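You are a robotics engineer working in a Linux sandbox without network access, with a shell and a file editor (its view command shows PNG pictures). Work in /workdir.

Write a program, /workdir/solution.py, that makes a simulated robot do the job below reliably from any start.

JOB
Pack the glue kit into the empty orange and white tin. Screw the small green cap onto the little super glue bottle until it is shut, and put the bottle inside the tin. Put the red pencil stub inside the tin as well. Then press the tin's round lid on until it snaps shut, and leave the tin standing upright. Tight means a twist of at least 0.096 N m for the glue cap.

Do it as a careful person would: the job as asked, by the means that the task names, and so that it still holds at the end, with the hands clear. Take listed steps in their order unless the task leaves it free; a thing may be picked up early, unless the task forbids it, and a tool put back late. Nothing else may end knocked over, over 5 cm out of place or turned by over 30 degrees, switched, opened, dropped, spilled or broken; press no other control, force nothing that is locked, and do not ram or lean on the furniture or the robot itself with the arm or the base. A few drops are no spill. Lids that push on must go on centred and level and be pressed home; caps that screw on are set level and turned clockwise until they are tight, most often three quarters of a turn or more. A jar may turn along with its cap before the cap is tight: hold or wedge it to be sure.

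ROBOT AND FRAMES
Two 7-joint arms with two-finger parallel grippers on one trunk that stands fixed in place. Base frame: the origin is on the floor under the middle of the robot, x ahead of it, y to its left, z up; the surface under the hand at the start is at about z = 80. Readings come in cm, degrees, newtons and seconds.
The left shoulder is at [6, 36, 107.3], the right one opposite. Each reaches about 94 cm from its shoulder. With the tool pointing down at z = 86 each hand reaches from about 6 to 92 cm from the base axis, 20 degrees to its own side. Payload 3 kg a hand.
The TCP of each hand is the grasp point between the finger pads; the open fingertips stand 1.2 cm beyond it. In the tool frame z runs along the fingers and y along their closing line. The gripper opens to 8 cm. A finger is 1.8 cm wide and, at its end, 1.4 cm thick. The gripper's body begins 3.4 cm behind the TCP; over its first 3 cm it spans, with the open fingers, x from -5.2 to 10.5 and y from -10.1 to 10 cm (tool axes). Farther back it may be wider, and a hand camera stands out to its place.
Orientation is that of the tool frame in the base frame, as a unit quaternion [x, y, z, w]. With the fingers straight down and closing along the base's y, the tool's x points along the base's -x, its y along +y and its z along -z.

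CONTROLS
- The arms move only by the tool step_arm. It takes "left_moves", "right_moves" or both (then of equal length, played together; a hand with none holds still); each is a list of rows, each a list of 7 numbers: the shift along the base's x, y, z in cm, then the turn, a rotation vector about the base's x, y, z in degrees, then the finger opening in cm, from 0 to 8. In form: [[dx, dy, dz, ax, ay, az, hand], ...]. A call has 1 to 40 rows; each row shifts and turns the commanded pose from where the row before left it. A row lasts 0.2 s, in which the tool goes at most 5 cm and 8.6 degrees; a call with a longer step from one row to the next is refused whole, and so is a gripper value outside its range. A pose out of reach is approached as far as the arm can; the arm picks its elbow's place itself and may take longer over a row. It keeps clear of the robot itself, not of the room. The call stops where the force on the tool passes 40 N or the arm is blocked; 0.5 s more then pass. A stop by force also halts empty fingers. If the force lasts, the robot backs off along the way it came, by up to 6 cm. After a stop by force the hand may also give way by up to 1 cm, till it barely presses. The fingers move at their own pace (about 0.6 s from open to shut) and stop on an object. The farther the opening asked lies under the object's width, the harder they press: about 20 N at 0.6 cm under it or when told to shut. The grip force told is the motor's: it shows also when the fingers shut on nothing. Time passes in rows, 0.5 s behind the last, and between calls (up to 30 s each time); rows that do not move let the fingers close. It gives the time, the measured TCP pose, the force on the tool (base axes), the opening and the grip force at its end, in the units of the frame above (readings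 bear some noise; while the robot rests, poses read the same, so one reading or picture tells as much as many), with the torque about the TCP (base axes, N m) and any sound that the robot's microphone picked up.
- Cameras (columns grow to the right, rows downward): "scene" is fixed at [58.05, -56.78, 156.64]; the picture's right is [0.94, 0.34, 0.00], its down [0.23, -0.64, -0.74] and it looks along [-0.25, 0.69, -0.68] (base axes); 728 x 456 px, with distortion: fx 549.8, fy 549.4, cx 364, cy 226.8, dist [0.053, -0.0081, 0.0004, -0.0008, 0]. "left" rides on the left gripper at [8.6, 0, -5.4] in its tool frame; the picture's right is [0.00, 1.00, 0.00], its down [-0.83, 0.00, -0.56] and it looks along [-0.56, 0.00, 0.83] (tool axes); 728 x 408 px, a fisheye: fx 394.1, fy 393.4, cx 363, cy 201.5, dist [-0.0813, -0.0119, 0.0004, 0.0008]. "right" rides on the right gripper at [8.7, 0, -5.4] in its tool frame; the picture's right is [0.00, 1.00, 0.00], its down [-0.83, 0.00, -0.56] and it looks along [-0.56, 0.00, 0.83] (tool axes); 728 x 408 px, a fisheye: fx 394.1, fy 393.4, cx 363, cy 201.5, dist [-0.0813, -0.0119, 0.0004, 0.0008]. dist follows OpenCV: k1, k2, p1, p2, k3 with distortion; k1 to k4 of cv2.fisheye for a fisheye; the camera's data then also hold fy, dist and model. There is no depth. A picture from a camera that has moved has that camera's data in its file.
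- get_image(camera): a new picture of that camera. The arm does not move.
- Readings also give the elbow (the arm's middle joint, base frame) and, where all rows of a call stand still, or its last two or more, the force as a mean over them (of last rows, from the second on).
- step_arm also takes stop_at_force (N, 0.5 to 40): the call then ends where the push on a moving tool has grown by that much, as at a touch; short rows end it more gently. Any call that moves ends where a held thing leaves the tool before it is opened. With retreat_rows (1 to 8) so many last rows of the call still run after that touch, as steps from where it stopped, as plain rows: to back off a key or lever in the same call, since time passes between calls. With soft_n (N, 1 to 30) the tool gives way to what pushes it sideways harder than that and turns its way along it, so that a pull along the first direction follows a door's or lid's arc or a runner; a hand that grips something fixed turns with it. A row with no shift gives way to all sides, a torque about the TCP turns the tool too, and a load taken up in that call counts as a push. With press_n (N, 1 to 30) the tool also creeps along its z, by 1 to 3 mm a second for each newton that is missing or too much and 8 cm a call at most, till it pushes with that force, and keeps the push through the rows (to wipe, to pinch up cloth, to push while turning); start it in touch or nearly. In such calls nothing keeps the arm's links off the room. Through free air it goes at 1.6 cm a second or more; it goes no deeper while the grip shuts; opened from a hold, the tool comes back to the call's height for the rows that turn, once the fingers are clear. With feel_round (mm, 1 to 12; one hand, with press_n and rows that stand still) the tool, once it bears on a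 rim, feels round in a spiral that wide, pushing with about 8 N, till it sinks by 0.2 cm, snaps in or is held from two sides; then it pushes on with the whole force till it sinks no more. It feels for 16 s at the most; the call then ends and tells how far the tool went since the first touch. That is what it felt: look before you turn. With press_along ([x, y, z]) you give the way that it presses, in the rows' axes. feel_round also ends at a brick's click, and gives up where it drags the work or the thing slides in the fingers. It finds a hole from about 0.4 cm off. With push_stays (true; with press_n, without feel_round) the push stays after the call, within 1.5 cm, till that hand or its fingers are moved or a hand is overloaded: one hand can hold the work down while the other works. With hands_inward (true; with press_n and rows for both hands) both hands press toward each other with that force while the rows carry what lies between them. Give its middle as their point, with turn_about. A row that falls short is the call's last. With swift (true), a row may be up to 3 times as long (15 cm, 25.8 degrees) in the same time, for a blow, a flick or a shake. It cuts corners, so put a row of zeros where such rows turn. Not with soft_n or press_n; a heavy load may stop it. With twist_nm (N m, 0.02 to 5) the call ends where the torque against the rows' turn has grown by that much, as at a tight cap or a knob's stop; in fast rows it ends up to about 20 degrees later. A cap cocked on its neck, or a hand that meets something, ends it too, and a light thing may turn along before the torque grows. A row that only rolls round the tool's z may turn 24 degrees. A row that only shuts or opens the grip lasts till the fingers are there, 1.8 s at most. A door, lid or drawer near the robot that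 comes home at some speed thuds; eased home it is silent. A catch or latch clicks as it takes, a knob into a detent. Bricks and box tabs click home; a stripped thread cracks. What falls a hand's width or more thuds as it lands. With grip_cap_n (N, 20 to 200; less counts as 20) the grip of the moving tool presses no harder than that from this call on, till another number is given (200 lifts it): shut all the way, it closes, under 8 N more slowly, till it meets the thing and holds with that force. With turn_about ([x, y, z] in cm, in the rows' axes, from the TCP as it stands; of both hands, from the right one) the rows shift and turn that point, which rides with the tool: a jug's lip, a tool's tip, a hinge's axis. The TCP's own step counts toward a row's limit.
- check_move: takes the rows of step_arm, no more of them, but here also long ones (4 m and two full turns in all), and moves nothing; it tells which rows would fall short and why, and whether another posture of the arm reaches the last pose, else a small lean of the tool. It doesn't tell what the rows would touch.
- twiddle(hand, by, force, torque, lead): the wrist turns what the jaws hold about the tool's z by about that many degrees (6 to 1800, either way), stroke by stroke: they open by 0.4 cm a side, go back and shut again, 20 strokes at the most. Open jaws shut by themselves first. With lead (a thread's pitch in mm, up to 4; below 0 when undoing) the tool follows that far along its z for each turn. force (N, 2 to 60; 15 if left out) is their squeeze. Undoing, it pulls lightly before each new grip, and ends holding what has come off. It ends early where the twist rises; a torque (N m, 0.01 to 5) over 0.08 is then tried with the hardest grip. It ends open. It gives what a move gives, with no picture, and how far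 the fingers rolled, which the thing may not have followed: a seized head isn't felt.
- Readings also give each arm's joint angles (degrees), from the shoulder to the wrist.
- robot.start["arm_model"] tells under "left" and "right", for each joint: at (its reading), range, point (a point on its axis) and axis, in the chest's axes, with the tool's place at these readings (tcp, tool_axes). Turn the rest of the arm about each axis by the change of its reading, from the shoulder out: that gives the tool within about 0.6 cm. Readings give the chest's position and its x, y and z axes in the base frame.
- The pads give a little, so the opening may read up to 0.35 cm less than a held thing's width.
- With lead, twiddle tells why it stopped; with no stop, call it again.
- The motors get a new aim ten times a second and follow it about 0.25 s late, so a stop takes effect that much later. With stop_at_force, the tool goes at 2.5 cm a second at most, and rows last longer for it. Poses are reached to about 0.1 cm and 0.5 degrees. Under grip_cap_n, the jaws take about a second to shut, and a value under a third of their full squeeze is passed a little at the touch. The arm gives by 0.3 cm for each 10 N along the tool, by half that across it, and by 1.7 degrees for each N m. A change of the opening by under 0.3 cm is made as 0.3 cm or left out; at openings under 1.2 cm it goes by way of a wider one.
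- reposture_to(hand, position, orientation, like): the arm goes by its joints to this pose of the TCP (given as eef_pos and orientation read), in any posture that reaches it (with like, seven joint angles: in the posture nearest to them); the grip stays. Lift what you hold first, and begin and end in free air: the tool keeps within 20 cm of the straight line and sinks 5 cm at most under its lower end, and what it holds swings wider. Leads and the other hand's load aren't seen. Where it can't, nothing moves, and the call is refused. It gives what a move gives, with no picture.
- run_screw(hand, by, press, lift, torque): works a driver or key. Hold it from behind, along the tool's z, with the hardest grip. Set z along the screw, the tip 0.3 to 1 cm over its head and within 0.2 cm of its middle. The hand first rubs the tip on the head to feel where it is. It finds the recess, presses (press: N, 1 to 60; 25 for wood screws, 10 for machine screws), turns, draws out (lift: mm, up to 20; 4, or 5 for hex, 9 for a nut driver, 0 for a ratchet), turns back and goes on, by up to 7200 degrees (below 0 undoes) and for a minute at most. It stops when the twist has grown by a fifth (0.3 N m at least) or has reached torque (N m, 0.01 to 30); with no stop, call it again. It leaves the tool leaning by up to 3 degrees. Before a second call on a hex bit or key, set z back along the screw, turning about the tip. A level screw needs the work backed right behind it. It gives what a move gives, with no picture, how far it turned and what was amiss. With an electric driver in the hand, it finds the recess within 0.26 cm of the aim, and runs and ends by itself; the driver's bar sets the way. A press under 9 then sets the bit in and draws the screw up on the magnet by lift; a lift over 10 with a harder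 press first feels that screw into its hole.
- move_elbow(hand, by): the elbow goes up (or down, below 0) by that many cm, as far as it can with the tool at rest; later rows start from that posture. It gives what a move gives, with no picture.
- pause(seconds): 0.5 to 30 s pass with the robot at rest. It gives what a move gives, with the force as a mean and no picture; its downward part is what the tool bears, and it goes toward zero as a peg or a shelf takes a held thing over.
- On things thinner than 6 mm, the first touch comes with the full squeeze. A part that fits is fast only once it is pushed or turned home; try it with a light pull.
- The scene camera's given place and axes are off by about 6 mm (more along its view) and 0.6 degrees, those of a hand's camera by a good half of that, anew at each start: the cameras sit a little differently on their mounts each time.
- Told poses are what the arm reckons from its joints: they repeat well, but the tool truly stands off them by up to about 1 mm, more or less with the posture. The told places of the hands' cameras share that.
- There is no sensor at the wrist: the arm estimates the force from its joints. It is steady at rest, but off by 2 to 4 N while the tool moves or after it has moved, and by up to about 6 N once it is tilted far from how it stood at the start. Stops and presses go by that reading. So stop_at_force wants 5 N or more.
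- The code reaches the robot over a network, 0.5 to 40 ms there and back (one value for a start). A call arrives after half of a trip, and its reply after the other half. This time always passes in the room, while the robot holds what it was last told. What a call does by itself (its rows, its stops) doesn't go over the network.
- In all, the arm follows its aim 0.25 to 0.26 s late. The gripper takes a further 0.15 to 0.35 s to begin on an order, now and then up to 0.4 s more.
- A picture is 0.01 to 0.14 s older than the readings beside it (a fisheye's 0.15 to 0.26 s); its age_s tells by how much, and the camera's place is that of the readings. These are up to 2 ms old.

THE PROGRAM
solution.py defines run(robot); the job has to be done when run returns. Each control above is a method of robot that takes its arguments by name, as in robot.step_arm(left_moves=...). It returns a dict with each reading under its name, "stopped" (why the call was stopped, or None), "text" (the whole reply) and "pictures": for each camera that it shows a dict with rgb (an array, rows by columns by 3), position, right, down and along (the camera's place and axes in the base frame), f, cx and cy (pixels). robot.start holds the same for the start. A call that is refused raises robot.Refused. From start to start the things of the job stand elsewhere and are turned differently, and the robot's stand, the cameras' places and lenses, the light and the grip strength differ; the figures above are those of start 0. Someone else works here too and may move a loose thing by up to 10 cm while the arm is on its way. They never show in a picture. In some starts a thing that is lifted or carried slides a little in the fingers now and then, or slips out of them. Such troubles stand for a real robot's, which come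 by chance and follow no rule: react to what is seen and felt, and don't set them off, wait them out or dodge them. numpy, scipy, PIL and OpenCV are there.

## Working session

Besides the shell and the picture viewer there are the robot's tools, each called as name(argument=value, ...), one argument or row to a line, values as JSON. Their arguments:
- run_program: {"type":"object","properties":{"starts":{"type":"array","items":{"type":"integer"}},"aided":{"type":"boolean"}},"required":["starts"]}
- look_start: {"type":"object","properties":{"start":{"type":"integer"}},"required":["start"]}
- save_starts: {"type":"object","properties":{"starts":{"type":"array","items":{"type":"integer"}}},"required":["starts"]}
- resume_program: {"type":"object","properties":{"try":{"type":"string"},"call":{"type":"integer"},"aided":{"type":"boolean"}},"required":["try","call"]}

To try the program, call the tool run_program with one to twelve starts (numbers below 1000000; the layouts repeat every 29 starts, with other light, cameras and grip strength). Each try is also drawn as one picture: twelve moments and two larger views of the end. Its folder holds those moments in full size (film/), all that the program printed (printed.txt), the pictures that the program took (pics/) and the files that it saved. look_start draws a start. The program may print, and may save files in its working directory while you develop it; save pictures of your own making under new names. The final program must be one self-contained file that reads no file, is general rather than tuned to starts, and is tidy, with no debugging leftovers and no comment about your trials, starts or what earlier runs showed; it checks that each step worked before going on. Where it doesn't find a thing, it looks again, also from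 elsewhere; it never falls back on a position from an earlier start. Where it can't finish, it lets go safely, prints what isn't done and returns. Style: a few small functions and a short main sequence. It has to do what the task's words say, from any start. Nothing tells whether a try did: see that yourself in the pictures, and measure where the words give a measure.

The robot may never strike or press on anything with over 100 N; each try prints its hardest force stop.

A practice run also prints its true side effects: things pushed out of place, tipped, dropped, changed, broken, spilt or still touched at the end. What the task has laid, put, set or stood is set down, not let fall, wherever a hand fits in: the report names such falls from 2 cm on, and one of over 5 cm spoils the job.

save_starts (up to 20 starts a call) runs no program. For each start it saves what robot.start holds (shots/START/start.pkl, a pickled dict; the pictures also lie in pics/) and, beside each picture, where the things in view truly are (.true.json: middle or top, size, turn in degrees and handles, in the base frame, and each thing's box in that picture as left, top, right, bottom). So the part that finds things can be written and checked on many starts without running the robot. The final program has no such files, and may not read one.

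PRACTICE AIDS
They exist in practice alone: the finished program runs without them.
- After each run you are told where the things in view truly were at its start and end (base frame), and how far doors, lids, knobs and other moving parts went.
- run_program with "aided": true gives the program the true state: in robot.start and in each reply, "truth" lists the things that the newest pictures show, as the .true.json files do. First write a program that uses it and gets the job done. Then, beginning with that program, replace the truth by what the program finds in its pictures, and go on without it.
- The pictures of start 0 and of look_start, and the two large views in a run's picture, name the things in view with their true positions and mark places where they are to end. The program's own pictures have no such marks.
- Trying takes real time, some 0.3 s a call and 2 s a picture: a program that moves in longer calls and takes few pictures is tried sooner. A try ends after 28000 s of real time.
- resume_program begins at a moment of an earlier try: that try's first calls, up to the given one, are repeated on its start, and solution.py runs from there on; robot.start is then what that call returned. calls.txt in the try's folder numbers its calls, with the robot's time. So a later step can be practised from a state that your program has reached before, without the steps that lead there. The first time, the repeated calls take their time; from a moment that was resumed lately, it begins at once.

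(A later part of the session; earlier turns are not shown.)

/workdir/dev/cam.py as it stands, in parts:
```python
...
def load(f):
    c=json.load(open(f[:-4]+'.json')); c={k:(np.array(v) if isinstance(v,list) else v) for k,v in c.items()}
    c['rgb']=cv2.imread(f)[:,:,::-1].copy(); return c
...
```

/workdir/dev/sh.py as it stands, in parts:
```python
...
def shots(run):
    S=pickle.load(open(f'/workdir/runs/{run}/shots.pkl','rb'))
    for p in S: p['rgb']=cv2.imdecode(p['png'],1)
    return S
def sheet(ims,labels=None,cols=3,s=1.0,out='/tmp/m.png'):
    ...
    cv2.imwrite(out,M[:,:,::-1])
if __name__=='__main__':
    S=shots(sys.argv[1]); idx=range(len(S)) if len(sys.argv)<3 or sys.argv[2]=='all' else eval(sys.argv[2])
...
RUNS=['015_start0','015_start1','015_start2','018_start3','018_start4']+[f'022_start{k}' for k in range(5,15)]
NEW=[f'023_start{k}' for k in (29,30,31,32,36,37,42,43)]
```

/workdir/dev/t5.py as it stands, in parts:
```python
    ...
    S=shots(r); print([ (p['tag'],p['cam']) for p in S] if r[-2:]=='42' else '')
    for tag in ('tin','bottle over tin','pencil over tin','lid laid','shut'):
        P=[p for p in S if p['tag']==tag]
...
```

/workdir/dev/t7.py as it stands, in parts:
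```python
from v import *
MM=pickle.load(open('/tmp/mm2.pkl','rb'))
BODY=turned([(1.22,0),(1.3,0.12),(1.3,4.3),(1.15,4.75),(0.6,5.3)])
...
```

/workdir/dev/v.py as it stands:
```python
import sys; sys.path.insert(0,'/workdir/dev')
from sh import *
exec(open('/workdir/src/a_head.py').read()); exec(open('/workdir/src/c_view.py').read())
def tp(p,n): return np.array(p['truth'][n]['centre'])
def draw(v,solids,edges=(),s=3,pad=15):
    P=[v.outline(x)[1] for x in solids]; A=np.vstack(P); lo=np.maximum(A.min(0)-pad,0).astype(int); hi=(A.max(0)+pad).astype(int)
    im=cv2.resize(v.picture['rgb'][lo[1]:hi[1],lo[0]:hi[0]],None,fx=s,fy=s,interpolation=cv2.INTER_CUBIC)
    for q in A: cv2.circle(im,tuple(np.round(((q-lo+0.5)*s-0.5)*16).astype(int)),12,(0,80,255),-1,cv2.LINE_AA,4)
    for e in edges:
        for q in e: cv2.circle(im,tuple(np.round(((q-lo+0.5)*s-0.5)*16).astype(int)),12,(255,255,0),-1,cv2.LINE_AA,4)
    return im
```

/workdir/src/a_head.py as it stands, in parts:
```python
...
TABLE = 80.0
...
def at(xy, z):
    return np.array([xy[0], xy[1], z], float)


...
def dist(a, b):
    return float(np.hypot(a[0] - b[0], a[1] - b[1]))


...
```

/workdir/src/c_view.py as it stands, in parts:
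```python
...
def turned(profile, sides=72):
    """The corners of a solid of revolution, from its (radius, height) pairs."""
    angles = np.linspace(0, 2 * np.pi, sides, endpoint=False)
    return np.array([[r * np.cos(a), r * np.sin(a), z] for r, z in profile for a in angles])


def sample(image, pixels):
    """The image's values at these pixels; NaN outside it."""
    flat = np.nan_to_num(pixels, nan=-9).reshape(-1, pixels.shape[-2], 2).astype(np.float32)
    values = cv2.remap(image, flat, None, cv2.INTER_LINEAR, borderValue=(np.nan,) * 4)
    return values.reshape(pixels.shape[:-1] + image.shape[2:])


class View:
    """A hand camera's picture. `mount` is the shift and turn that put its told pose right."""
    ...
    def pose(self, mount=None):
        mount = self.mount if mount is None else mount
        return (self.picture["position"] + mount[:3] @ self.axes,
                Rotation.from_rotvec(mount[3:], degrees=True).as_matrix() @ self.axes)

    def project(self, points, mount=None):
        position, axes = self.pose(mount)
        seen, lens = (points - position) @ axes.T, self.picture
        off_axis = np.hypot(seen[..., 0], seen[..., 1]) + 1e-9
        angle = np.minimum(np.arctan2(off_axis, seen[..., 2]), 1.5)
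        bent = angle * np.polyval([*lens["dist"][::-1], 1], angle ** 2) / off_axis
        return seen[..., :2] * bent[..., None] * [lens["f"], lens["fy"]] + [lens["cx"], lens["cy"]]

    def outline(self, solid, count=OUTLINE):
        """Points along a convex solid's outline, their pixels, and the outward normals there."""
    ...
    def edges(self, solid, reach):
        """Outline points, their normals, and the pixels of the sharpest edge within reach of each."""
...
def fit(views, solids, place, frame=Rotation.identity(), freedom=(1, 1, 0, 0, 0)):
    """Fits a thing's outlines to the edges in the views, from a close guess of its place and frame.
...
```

View /tmp/m.png

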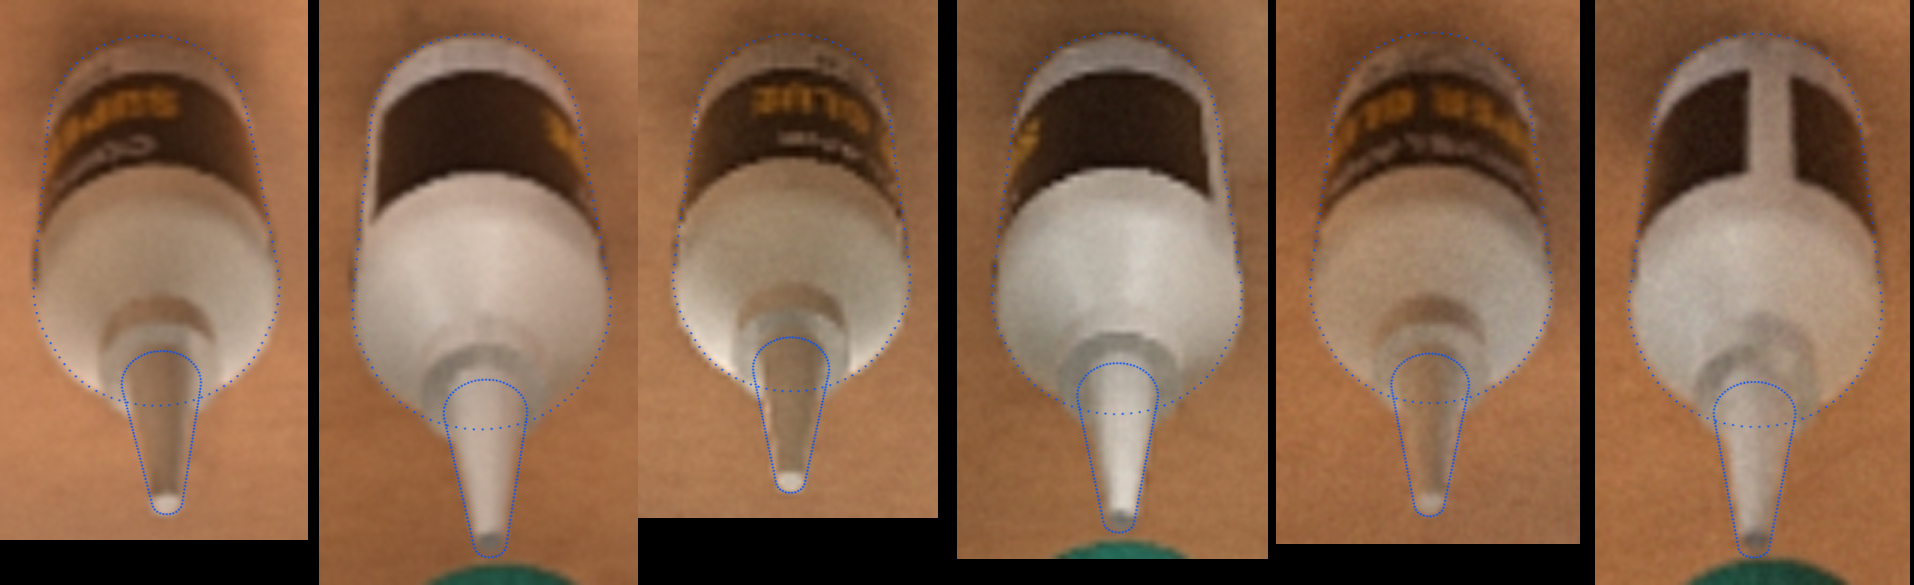

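```bash
cd /workdir/dev; cat > dims.py <<'E'
from v import *
from scipy.spatial import cKDTree
MM=pickle.load(open('/tmp/mm2.pkl','rb'))
def dimfit(groups,make,x0,reach=2.5,it=2):
    x=np.array(x0,float)
    for _ in range(it):
        obs=[]
        for g in groups:
            V,c=g; q,f,sh=fit(V,make(x),c); g[1]=q
            for v in V:
                for k,s in enumerate(make(x)): obs.append((v,k,q,v.edges(s+q,reach)[2]))
        def res(x):
            Ss=make(x); out=[]
            for v,k,q,px in obs:
                _,P,Nn=v.outline(Ss[k]+q,400); i=cKDTree(P).query(px)[1]; out.append(((P[i]-px)*Nn[i]).sum(1))
            return np.concatenate(out+[(x-x0)*10])
        s=least_squares(res,x,loss='cauchy',f_scale=0.5,diff_step=None,x_scale=0.1,jac=lambda x:np.stack([(res(x+e)-res(x-e))/0.02 for e in np.eye(len(x))*0.01],1),max_nfev=6); x=s.x
        print(np.round(x,3),np.median(abs(s.fun)),np.mean(abs(s.fun)<0.8))
    return x
def groups(tag,n,cam=None,k=3,runs=NEW):
    G=[]
    for r in runs:
        S=shots(r); P=[p for p in S if p['tag']==tag and (cam is None or p['cam']==cam) and p['cam'] in MM[r]][:k]
        if not P: continue
        c=tp(P[-1],n); P=[p for p in P if dist(tp(p,n),c)<0.1]; c[2]=80
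        G.append([[View(p,MM[r][p['cam']]) for p in P],c])
    return G
if __name__=='__main__':
    mk=lambda x:[turned([(x[0],x[1]),(x[0],x[2])]),turned([(x[0],x[2]),(x[0],x[3]),(x[4],4.75),(x[5],5.3),(0.55,5.8)]),turned([(x[6],6.2),(x[7],x[8])])]
    G=groups('bottle','bottle')
    x=dimfit(G,mk,[1.3,0.95,3.7,4.3,1.15,0.6,0.36,0.13,7.8],reach=3.5,it=3)
    ims=[]
    for V,q in G[:3]:
        for v in V[::2]: ims.append(draw(v,[s+q for s in mk(x)],s=5,pad=8))
    sheet(ims,None,6,0.75)
    G=groups('lid','lid','right',4); dimfit(G,lambda x:[turned([(x[0],x[1])]),turned([(x[2],x[3])])],[1.616,0.04,4.87,0.2],reach=3)
    G=groups('pencil over tin','tin')+groups('bottle over tin','tin'); dimfit(G,lambda x:[turned([(x[0],x[1])]),turned([(x[2],x[3])])],[5.27,11.6,4.5,11.6],reach=4)
E
time python3 dims.py
```

```text
[1.281 1.209 3.63  4.438 1.159 0.6   0.319 0.119 7.783] 0.6377693267193858 0.5838197146562906
[1.268 1.219 3.745 4.493 1.147 0.6   0.312 0.115 7.788] 0.4579611580900405 0.711836998706339
[1.27  1.225 3.752 4.492 1.147 0.6   0.311 0.114 7.79 ] 0.4524816213224228 0.7102576567817209
[1.617 0.046 4.939 0.153] 0.2501862681636044 0.8762091898428053
[1.617 0.042 4.941 0.149] 0.250546308395161 0.875358815531047
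[ 5.267 11.595  4.554 11.541] 0.9130706061601916 0.4654292343387471
[ 5.269 11.612  4.557 11.541] 0.7467219762281875 0.5133062697338746
real	0m35.185s
user	0m34.098s
sys	0m2.286s
```

View /tmp/m.png

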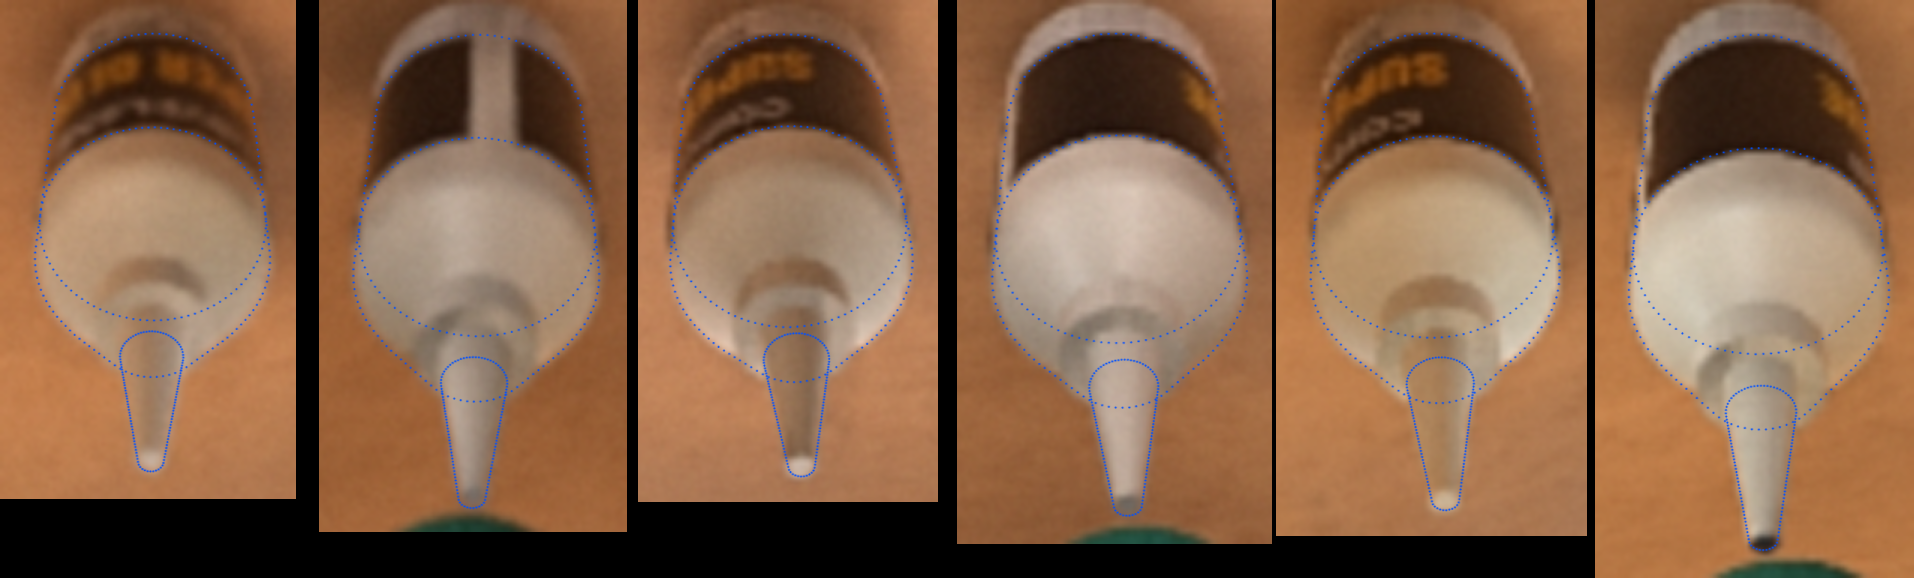

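```bash
cd /workdir; for r in runs/023_* runs/022_start{5,8,9,13}; do echo $r; grep -E "^(twist|rel|body grip|peck|released)" $r/log.txt | cut -c1-90; done | head -130
```

```text
runs/023_start29
runs/023_start30
peck 0 [40.52, 17.0, 88.35] 85.500
rel 291.000 273.000
body grip 2.450
twist 0.156 -0.106 29.200 [-0.8, -0.7, 0.1]
twist 0.177 -0.163 29.300 [-2.8, -0.6, 0.5]
twist 0.141 -0.226 29.300 [-1.4, 0.1, 0.4]
rel 257.000 230.000 
released -0.078
runs/023_start31
peck 0 [69.64, 33.41, 88.58] 85.800
peck 1 [69.55, 33.44, 88.57] 85.800
peck 2 [69.62, 33.31, 88.33] 85.500
rel 260.000 225.000
body grip 2.420
twist 0.156 -0.226 25.900 [0.5, -0.9, 2.3]
twist 0.163 -0.354 27.000 [1.8, -1.4, 1.5]
twist 0.255 -0.361 26.500 [2.4, 0.2, 1.3]
rel 225.000 182.000 
released 0.233
runs/023_start32
peck 0 [47.58, 16.4, 88.67] 85.800
peck 1 [47.63, 16.39, 88.71] 85.800
peck 2 [47.56, 16.28, 88.68] 85.800
peck 3 [47.67, 16.34, 88.64] 85.700
peck 4 [47.56, 16.45, 88.71] 85.800
peck 5 [47.79, 16.46, 88.7] 85.800
peck 6 [47.52, 16.33, 88.7] 85.800
peck 7 [47.5, 16.5, 88.69] 85.800
peck 8 [47.72, 16.24, 88.67] 85.800
runs/023_start36
peck 0 [59.76, 15.28, 88.33] 85.500
rel 241.000 241.000
body grip 2.440
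twist 0.148 -0.148 29.700 [-2.1, 3.1, -1.7]
twist 0.269 -0.156 29.800 [-4.2, 2.5, 0.8]
twist 0.276 -0.156 30.100 [-4.1, 4.6, -1.5]
rel 225.000 206.000 
released 0.085
runs/023_start37
peck 0 [49.14, 14.01, 88.3] 85.500
rel 128.000 126.000
body grip 2.420
twist 0.049 0.014 25.400 [-1.3, 1.2, -4.2]
twist 0.120 -0.057 25.300 [-1.8, 0.3, -6.8]
twist 0.120 -0.042 25.600 [-0.8, -2.4, -3.5]
rel 135.000 120.000 
released 0.021
runs/023_start42
peck 0 [52.38, 44.25, 88.53] 85.800
peck 1 [52.24, 44.37, 88.32] 85.500
rel 323.000 286.000
body grip 2.440
twist -0.028 0.042 27.800 [-1.5, 1.7, 1.2]
twist 0.134 -0.134 27.700 [-1.2, 2.3, 1.4]
twist 0.071 0.057 27.300 [1.2, 1.8, 1.1]
rel 285.000 258.000 
released -0.014
runs/023_start43
peck 0 [76.22, 32.16, 89.28] 85.700
peck 1 [76.16, 32.33, 89.1] 85.500
rel 224.000 223.000
runs/022_start5
peck 0 [44.15, 16.58, 88.34] 85.500
rel 335.000 320.000
body grip 2.430
twist 0.290 -0.177 34.800 [1.7, 0.4, -0.9]
twist 0.410 -0.212 34.800 [2.5, -0.2, -0.1]
twist 0.361 -0.148 34.800 [0.5, 0.9, -1.0]
rel 330.000 310.000 
released 0.219
runs/022_start8
peck 0 [49.13, 14.04, 88.3] 85.500
rel 142.000 128.000
body grip 2.420
twist 0.177 -0.148 35.000 [-1.4, 2.7, -1.2]
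twist 0.184 -0.269 35.300 [-1.9, 3.4, -2.2]
twist 0.163 -0.247 35.100 [-1.5, 1.3, -2.3]
rel 138.000 119.000 
released -0.106
runs/022_start9
peck 0 [62.88, -2.51, 88.32] 85.500
rel 233.000 198.000
body grip 2.430
twist -0.014 -0.014 39.300 [-0.9, 0.4, -1.1]
twist -0.042 -0.014 39.100 [-1.6, 0.8, -2.2]
twist 0.071 -0.092 39.000 [-1.5, 0.5, -1.6]
rel 193.000 147.000 
released -0.042
runs/022_start13
peck 0 [52.31, 44.45, 88.6] 85.800
peck 1 [52.28, 44.45, 88.35] 85.500
rel 301.000 274.000
body grip 2.430
twist -0.014 -0.177 26.900 [2.3, -0.4, -0.7]
twist -0.078 -0.233 27.800 [1.1, -0.5, -2.4]
twist 0.127 -0.297 26.800 [1.7, -2.0, -0.2]
rel 270.000 250.000 
released -0.156
```

```bash
cd /workdir; grep -E "MOVED|TROUBLE|tin moved" runs/02[23]_*/log.txt | cut -c1-200; python3 - <<'E'
import sys; sys.path.insert(0,'dev')
from sh import *
for r in RUNS:
    S=shots(r); t=S[1]['truth']; print(r,{k:(v['centre'][:2] if v else None) for k,v in t.items()})
E
```

```text
runs/022_start10/log.txt:14.300 tin moved to [54.   5.5] tin [53.9, 5.4, 85.8] yaw 88.000 tilt 0 [80.0, 91.7]
runs/022_start11/log.txt:15.600 tin moved to [56.4 12.8] tin [56.4, 12.8, 85.8] yaw -112.000 tilt 0 [80.0, 91.7]
runs/022_start12/log.txt:5.100 MOVED tin [48.6, -2.2, 85.8] [47.9, -2.0, 85.9] tcp [48.6, -2.21, 99.0]
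runs/022_start12/log.txt:5.900 MOVED tin [47.9, -2.0, 85.9] [42.8, -0.1, 85.8] tcp [47.88, -1.92, 99.07]
runs/022_start12/log.txt:16.800 tin moved to [55.6 -1.2] tin [55.5, -1.2, 85.8] yaw -82.000 tilt 0 [80.0, 91.7]
runs/022_start13/log.txt:18.300 tin moved to [45.8 10.7] tin [45.9, 10.8, 85.8] yaw -71.000 tilt 0 [80.0, 91.7]
runs/022_start13/log.txt:165.300 TROUBLE lid lost  [43.21, -7.08, 95.45] 7.970 [43.07, -28.98, 95.52] 7.940
runs/022_start14/log.txt:14.800 tin moved to [37.9  3.4] tin [38.0, 3.5, 85.8] yaw 164.000 tilt 0 [80.0, 91.7]
runs/022_start14/log.txt:155.600 TROUBLE lid lost  [48.13, -6.77, 95.43] 7.970 [48.1, -29.44, 95.47] 8.000
runs/022_start6/log.txt:101.400 MOVED pencil [42.0, -15.0, 80.4] [36.9, -18.1, 80.4] tcp [42.0, -14.94, 85.08]
runs/022_start6/log.txt:104.800 MOVED pencil [36.9, -18.1, 80.4] [34.8, -19.4, 80.4] tcp [36.92, -18.06, 84.97]
runs/022_start7/log.txt:15.000 tin moved to [37.4 -6.7] tin [44.6, -16.5, 85.8] yaw 62.000 tilt 0 [80.0, 91.7]
runs/022_start7/log.txt:149.000 TROUBLE a move ended early: stopped in row 4 (left hand): the force on the tool passed its limit at 40 N (the readings are from after the stop); the commanded pose is n
runs/022_start8/log.txt:13.600 tin moved to [63.8  4.5] tin [63.8, 4.3, 85.8] yaw 1.000 tilt 0 [80.0, 91.7]
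runs/022_start8/log.txt:150.100 TROUBLE lid lost  [53.07, -11.8, 95.42] 7.980 [53.09, -34.66, 95.47] 7.960
runs/022_start9/log.txt:14.700 tin moved to [47.9  6.3] tin [48.0, 6.2, 85.8] yaw 92.000 tilt 0 [80.0, 91.7]
runs/023_start29/log.txt:21.100 tin moved to [ 37.9 -15.5] tin [37.8, -15.5, 85.8] yaw 121.000 tilt 0 [80.0, 91.7]
runs/023_start29/log.txt:53.400 TROUBLE a move ended early: stopped in row 6 (left hand): the held thing left the tool; the commanded pose is now the measured one heard: thud [55.55, 37.07, 96.05] 0.0
runs/023_start29/log.txt:119.600 TROUBLE tin near  [47.92, -6.52, 83.99] 8.000 [47.99, -29.62, 84.02] 8.000
runs/023_start30/log.txt:18.300 tin moved to [56.8 12. ] tin [56.8, 11.9, 85.8] yaw 95.000 tilt 0 [80.0, 91.7]
runs/023_start31/log.txt:19.800 tin moved to [55.   6.1] tin [54.9, 6.1, 85.8] yaw 0.000 tilt 0 [80.0, 91.7]
runs/023_start32/log.txt:22.400 tin moved to [65.8 11. ] tin [82.2, 18.3, 85.8] yaw 0.000 tilt 0 [80.0, 91.7]
runs/023_start32/log.txt:138.800 TROUBLE not engaged  [47.59, 16.31, 89.34] 1.520 [40.09, -48.06, 114.01] 8.000
runs/023_start32/log.txt:152.300 TROUBLE a move ended early: None heard: thud [51.9, -26.63, 101.48] 3.040 [40.1, -48.03, 114.01] 8.000
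runs/023_start36/log.txt:19.600 tin moved to [37.4 -6.7] tin [47.1, -15.5, 85.8] yaw 62.000 tilt 0 [80.0, 91.7]
runs/023_start36/log.txt:195.800 TROUBLE a move ended early: stopped in row 4 (left hand): the force on the tool passed its limit at 40 N (the readings are from after the stop); the commanded pose is 
runs/023_start37/log.txt:20.000 tin moved to [63.8  4.5] tin [63.7, 4.4, 85.8] yaw 1.000 tilt 0 [80.0, 91.7]
runs/023_start37/log.txt:138.500 MOVED pencil [41.5, -15.8, 80.4] [47.5, -9.7, 80.4] tcp [41.48, -15.78, 84.99]
runs/023_start42/log.txt:22.600 tin moved to [45.8 10.7] tin [45.8, 10.8, 85.8] yaw -71.000 tilt 0 [80.0, 91.7]
runs/023_start43/log.txt:19.300 tin moved to [37.9  3.4] tin [40.4, -2.7, 85.8] yaw 163.000 tilt 0 [80.0, 91.7]
runs/023_start43/log.txt:103.600 TROUBLE a move ended early: stopped in row 13 (left hand): the held thing left the tool; the commanded pose is now the measured one heard: thud [58.07, 18.08, 101.97] 
runs/023_start43/log.txt:129.500 TROUBLE a move ended early: stopped in row 6 (left hand): the held thing left the tool; the commanded pose is now the measured one heard: thud [43.77, 6.6, 97.56] 0.00
runs/023_start43/log.txt:166.200 TROUBLE tin near heard: thud [47.98, -6.41, 84.04] 7.940 [47.97, -29.66, 83.99] 7.990
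015_start0 {'cap': [52.0, 30.0], 'bottle': [59.0, 43.9], 'tin': [38.9, -1.5], 'lid': [48.0, -18.0], 'pencil': [48.5, 16.2]}
015_start1 {'cap': [52.0, 25.0], 'bottle': [40.5, 17.0], 'tin': [56.8, 13.0], 'lid': [48.0, -23.0], 'pencil': [32.0, -6.7]}
015_start2 {'cap': [57.0, 20.0], 'bottle': [69.6, 33.4], 'tin': [54.0, 8.1], 'lid': [53.0, -28.0], 'pencil': [43.4, -1.0]}
018_start3 {'cap': [57.0, 20.0], 'bottle': [47.6, 16.4], 'tin': [74.8, 17.0], 'lid': [53.0, -28.0], 'pencil': [51.8, -37.2]}
018_start4 {'cap': [52.0, 20.0], 'bottle': [59.7, 16.4], 'tin': [51.9, 0.4], 'lid': [48.0, -28.0], 'pencil': [42.2, -37.1]}
022_start5 {'cap': [52.0, 25.0], 'bottle': [44.2, 16.6], 'tin': [59.4, 1.4], 'lid': [48.0, -23.0], 'pencil': [39.5, -24.6]}
022_start6 {'cap': [52.0, 20.0], 'bottle': [49.8, 25.3], 'tin': [37.9, 2.4], 'lid': [48.0, -28.0], 'pencil': [42.0, -15.0]}
022_start7 {'cap': [52.0, 20.0], 'bottle': [59.7, 15.3], 'tin': [38.4, -13.7], 'lid': [48.0, -28.0], 'pencil': [37.4, -30.7]}
022_start8 {'cap': [57.0, 25.0], 'bottle': [49.1, 14.0], 'tin': [62.8, 5.5], 'lid': [53.0, -23.0], 'pencil': [41.5, -15.8]}
022_start9 {'cap': [52.0, 25.0], 'bottle': [62.9, -2.5], 'tin': [50.9, 2.3], 'lid': [48.0, -23.0], 'pencil': [39.7, -4.1]}
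022_start10 {'cap': [52.0, 25.0], 'bottle': [46.8, 21.3], 'tin': [49.0, 6.5], 'lid': [48.0, -23.0], 'pencil': [36.3, -25.6]}
022_start11 {'cap': [52.0, 25.0], 'bottle': [41.4, 26.4], 'tin': [53.4, 13.8], 'lid': [48.0, -23.0], 'pencil': [38.4, 9.7]}
022_start12 {'cap': [52.0, 20.0], 'bottle': [39.8, 7.1], 'tin': [48.6, -2.2], 'lid': [48.0, -28.0], 'pencil': [41.0, -12.8]}
022_start13 {'cap': [47.0, 30.0], 'bottle': [52.3, 44.3], 'tin': [39.8, -1.3], 'lid': [43.0, -18.0], 'pencil': [32.1, 10.6]}
022_start14 {'cap': [52.0, 30.0], 'bottle': [76.2, 32.3], 'tin': [41.9, 3.4], 'lid': [48.0, -18.0], 'pencil': [48.1, 18.5]}
```

```bash
cd /workdir/dev; cat > t8.py <<'E'
from v import *
MM=pickle.load(open('/tmp/mm2.pkl','rb'))
S=shots('023_start42')+shots('023_start31'); ims=[]
def hand(p):
    w=p['width']/2; R=Rotation.from_quat(p['quat']); out=[]
    for s in (1,-1):
        out.append(R.apply([[x,s*y,z] for x in (-1.1,1.1) for y,z in ((w-0.1,1.4),(w+1.7,1.4),(w-0.1,-1.5),(w+3.2,-0.8),(w+1,-3.4),(w+6.5,-3.4))])+p['tcp'])
    return out
seen=set()
for p in S:
    k=round(p['width'])
    if k in seen: continue
    seen.add(k); v=View(p,MM['023_start42'][p['cam']]*(1 if p['tag'] else 0)); im=p['rgb'].copy()
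    for s in hand(p): cv2.polylines(im,[np.int32(v.outline(s)[1])],True,(0,255,255))
    ims.append(im)
sheet(ims,None,2)
E
python3 t8.py
```

```text
(no output)
```

View /tmp/m.png

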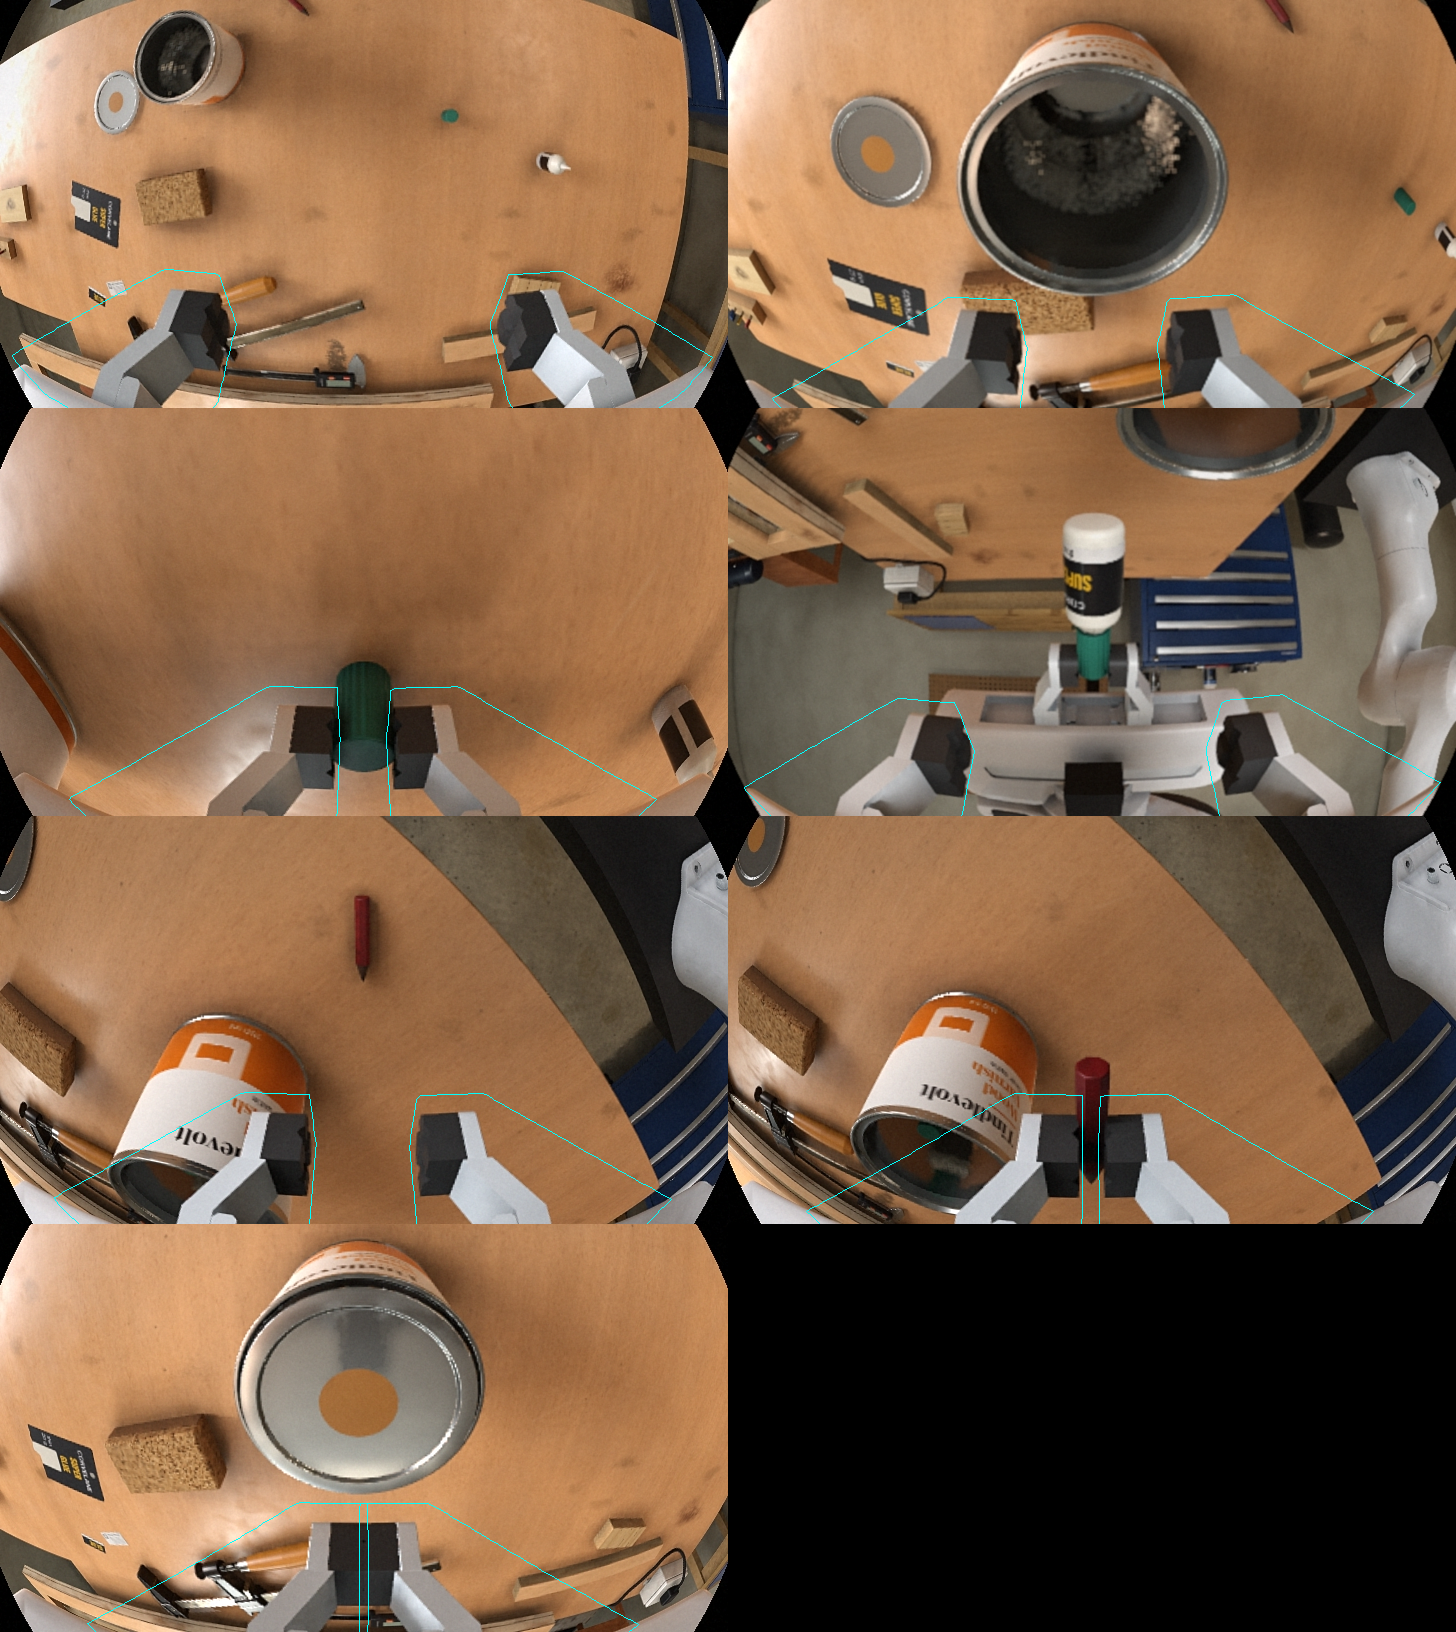

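```bash
cd /workdir/dev; cat > det.py <<'E'
from v import *
MM=pickle.load(open('/tmp/mm2.pkl','rb'))
FINGERS=lambda w:[np.array([[x,s*y,z] for x in (-1,1) for y,z in ((w,1.25),(w+1.5,1.25),(w,-1.5),(w+1,-3.4),(w+6.5,-3.4))]) for s in (1,-1)]
def mk(p,r):
    v=View(p,MM.get(r,{}).get(p['cam'],np.zeros(6))*(p['tag']!='survey'))
    R=Rotation.from_quat(p['quat']); hid=np.zeros(v.hue.shape,np.uint8)
    for s in FINGERS(p['width']/2): cv2.fillPoly(hid,[np.int32(v.outline(R.apply(s)+p['tcp'])[1])],1)
    yy,xx=np.indices(hid.shape); hid[np.hypot(xx-p['cx'],yy-p['cy'])>375]=1
    v.maps=np.dstack([np.minimum(-v.hue*1.5,v.grey+0.3),v.hue*1.2,v.grey,v.light]).astype(np.float32); v.maps[hid>0]=np.nan
    return v
def arc(r,z,half=180,n=8,mid=0):
    a=np.radians(mid+half*((np.arange(n)+0.5)*2/n-1)); return np.c_[r*np.cos(a),r*np.sin(a),np.full(n,z)]
GREEN,RED,GREY,LIGHT=range(4)
def reader(v,spots):
    u=v.pose()[0][:2]-spots; u/=np.linalg.norm(u,axis=1)[:,None]; w=u[:,::-1]*[-1,1]
    def read(*arcs):
        P=np.vstack(arcs); xy=spots+P[:,0,None,None]*u+P[:,1,None,None]*w
        px=v.project(np.dstack([xy,np.broadcast_to(TABLE+P[:,2,None],xy.shape[:2])]))
        n=len(spots); k=-n%1000; px=np.pad(px,((0,0),(0,k),(0,0))).reshape(-1,1000,2)
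        s=sample(v.maps,px).reshape(len(P),-1,4)[:,:n]
        ok=~np.isnan(s[...,0]); return np.where(ok.mean(0)[:,None]>0.7,np.nan_to_num(s).sum(0)/np.maximum(ok.sum(0),1)[:,None],np.nan).T
    return read
def s_tin(read):
    i=read(arc(2.0,11.6,n=4),arc(3.9,11.6,n=12)); o=read(arc(6.0,11.6,n=12)); 
    return np.minimum(o[LIGHT]-i[LIGHT],1.5*(i[GREY]-o[GREY]+0.2))
def s_lid(read):
    d=read(arc(1.1,0,n=6)); m=read(arc(2.2,0,n=6),arc(4.3,0,n=10)); o=read(arc(5.7,0,n=12))
    return 1.5*np.minimum(m[GREY]-d[GREY],m[GREY]-o[GREY])
def s_cap(read):
    m=read(arc(0.4,1.0,n=3),arc(0.4,1.8,n=3)); o=read(arc(2.4,1.4,n=8))
    return np.minimum(m[GREEN]-np.maximum(o[GREEN],0),2-2*o[GREY])
def s_pencil(read):
    m=read(arc(0.15,0.4,n=3)); o=read(arc(3.3,0,n=8))
    return np.minimum(m[RED]-np.maximum(o[RED],0),2-2*abs(o[GREY]))
def s_bottle(read):
    t=read(arc(0.85,5.0,n=6)); l=read(arc(1.27,1.9,50,4),arc(1.27,3.0,50,4)); o=read(arc(2.0,4.5,130,8,180))
    return np.minimum(np.minimum(t[LIGHT]-l[LIGHT],2*(t[GREY]-o[GREY])),2-3*abs(o[GREY]))
SC=dict(tin=s_tin,lid=s_lid,cap=s_cap,pencil=s_pencil,bottle=s_bottle)
def grid(c,span,step):
    return np.stack(np.meshgrid(np.arange(-span[0],span[0],step)+c[0],np.arange(-span[1],span[1],step)+c[1]),-1).reshape(-1,2)
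if __name__=='__main__':
  import time
  for r in RUNS[5:]+NEW:
    S=shots(r); out=r[-7:]
    for n in SC:
        o=[]
        for p in S[:2]:
            v=mk(p,r); G=grid((56,0),(32,56),0.6 if n in('tin','lid') else 0.35); s=np.nan_to_num(SC[n](reader(v,G)),nan=-1); c=tp(S[1],n); d=np.linalg.norm(G-c[:2],axis=1)
            near=d<(3.2 if n=='pencil' else 2); o.append(f'{s[near].max():5.2f}/{s[d>4].max():.2f}')
        out+=f' {n[:3]} '+' '.join(o)
    print(out,flush=True)
E
time python3 det.py
```

```text
Traceback (most recent call last):
  File "/workdir/dev/det.py", line 48, in <module>
    v=mk(p,r); G=grid((56,0),(32,56),0.6 if n in('tin','lid') else 0.35); s=np.nan_to_num(SC[n](reader(v,G)),nan=-1); c=tp(S[1],n); d=np.linalg.norm(G-c[:2],axis=1)
  File "/workdir/dev/det.py", line 6, in mk
    R=Rotation.from_quat(p['quat']); hid=np.zeros(v.hue.shape,np.uint8)
                         ~^^^^^^^^
KeyError: 'quat'

real	0m0.834s
user	0m0.935s
sys	0m0.099s
```

```bash
cd /workdir/dev; sed -i "s/for p in S\[:2\]:/for p in [p for p in S if p['tag']=='survey' and p['cam']!='scene'][:2]:/; s/c=tp(S\[1\],n)/c=tp(p,n)/" det.py; time python3 det.py
```

```text
_start5 tin  0.97/0.78  1.03/0.58 lid  0.97/0.53  1.04/0.63 cap  1.25/0.24  1.13/0.19 pen  0.56/0.16  0.87/0.27 bot  0.55/0.72  1.36/0.86
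_start6 tin  0.68/0.76  0.78/0.79 lid  0.79/0.50  0.83/0.64 cap  1.22/0.28  1.19/0.21 pen  0.87/0.19  1.14/0.30 bot  0.64/0.48  1.22/0.75
_start7 tin  0.30/0.72  0.67/0.72 lid  0.56/0.49  0.89/0.55 cap  1.14/0.33  1.18/0.19 pen  0.19/0.19  0.97/0.46 bot  1.04/0.60  1.24/0.69
_start8 tin -1.00/0.49 -1.00/0.59 lid  0.94/0.54  0.95/0.60 cap  1.25/0.23  1.24/0.17 pen  0.57/0.15  1.12/0.31 bot  0.72/0.65  1.41/0.78
_start9 tin  0.94/0.65  1.02/0.72 lid  0.90/0.52  0.88/0.56 cap  1.22/0.29  1.06/0.20 pen  0.91/0.18  0.72/0.45 bot  1.20/0.67  1.28/0.67
start10 tin  0.95/0.82  0.99/0.69 lid  0.97/0.52  0.81/0.46 cap  1.23/0.22  1.03/0.20 pen  0.52/0.17  0.93/0.28 bot  0.53/0.74  0.88/0.72
start11 tin  1.12/0.62  1.10/0.70 lid  0.99/0.56  0.94/0.58 cap  1.24/0.27  0.09/0.22 pen  1.10/0.18  0.69/0.31 bot  0.59/0.64  1.21/0.83
start12 tin  1.02/0.59  0.88/0.71 lid  1.05/0.59  0.96/0.55 cap  1.14/0.21  1.00/0.19 pen  0.92/0.17  1.18/0.26 bot  0.94/0.72  0.98/0.74
start13 tin  0.69/0.44  1.05/0.66 lid  0.58/0.54  1.17/0.75 cap  1.21/0.27  1.18/0.14 pen  1.09/0.16  0.73/0.23 bot  1.00/0.57  1.35/0.98
start14 tin  0.91/0.56  0.88/0.56 lid  0.97/0.50  0.90/0.57 cap  1.25/0.22  1.07/0.22 pen  1.00/0.16  0.82/0.24 bot  1.14/0.72  1.13/0.73
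start29 tin  0.73/0.55  0.78/0.80 lid  0.96/0.58  0.92/0.56 cap  1.04/0.21  1.00/0.23 pen  1.02/0.17  0.74/0.25 bot  1.27/0.52  1.22/0.76
start30 tin  1.05/0.53  1.12/0.87 lid  0.95/0.52  0.90/0.61 cap  1.10/0.19  1.13/0.23 pen  0.65/0.18  1.06/0.30 bot  0.60/0.54  1.24/0.81
start31 tin  1.03/0.67  1.11/0.63 lid  0.94/0.51  1.16/0.60 cap  1.20/0.18  0.01/0.20 pen  0.86/0.17  0.66/0.40 bot  1.24/0.56  1.38/0.81
start32 tin  0.79/0.78 -1.00/0.62 lid  1.00/0.48  1.03/0.49 cap  1.20/0.24  1.09/0.21 pen  0.42/0.18  0.74/0.35 bot  0.52/0.94  1.27/0.97
start36 tin  0.68/0.59  0.68/0.79 lid  0.99/0.58  1.04/0.60 cap  1.18/0.29  1.05/0.21 pen  0.36/0.23  0.90/0.28 bot  0.87/0.64  1.12/0.89
start37 tin  1.20/0.63  1.07/0.75 lid  1.18/0.68  1.08/0.63 cap  1.24/0.19  1.13/0.21 pen  0.68/0.14  1.02/0.26 bot  0.50/1.04  1.21/0.94
start42 tin  0.89/0.47  0.92/0.71 lid  0.87/0.65  1.14/0.61 cap  1.17/0.25  1.12/0.14 pen  0.12/0.59  0.81/0.33 bot  1.15/0.70  1.24/0.83
start43 tin  1.13/0.53  0.92/0.64 lid  0.94/0.57  1.12/0.65 cap  1.12/0.26  1.04/0.20 pen  0.99/0.26  0.68/0.26 bot  1.19/0.72  0.96/0.77
real	0m39.217s
user	0m56.160s
sys	0m5.914s
```

```bash
cd /workdir/dev; cat > t9.py <<'E'
from det import *
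ims=[];L=[]
for r in ['023_start29','023_start32','023_start36','023_start37']:
    S=shots(r)
    for p in S[:2]:
        v=mk(p,r); im=p['rgb'].copy()
        for n,z in (('tin',91.6),('lid',80),('bottle',84.5),('pencil',80)):
            G=grid((56,0),(32,56),0.6 if n in('tin','lid') else 0.35); s=np.nan_to_num(SC[n](reader(v,G)),nan=-1); c=tp(p,n); d=np.linalg.norm(G-c[:2],axis=1)
            s2=np.where(d>4,s,-1); k=s2.argmax(); q=np.int32(v.project(at(G[k],z))); cv2.circle(im,q,3,(0,255,255),-1); cv2.putText(im,f'{n[0]}{s2[k]:.2f}',q+[4,0],0,0.5,(0,0,255),1)
        ims.append(im); L.append(r)
sheet(ims,L,2)
E
python3 t9.py
```

```text
(no output)
```

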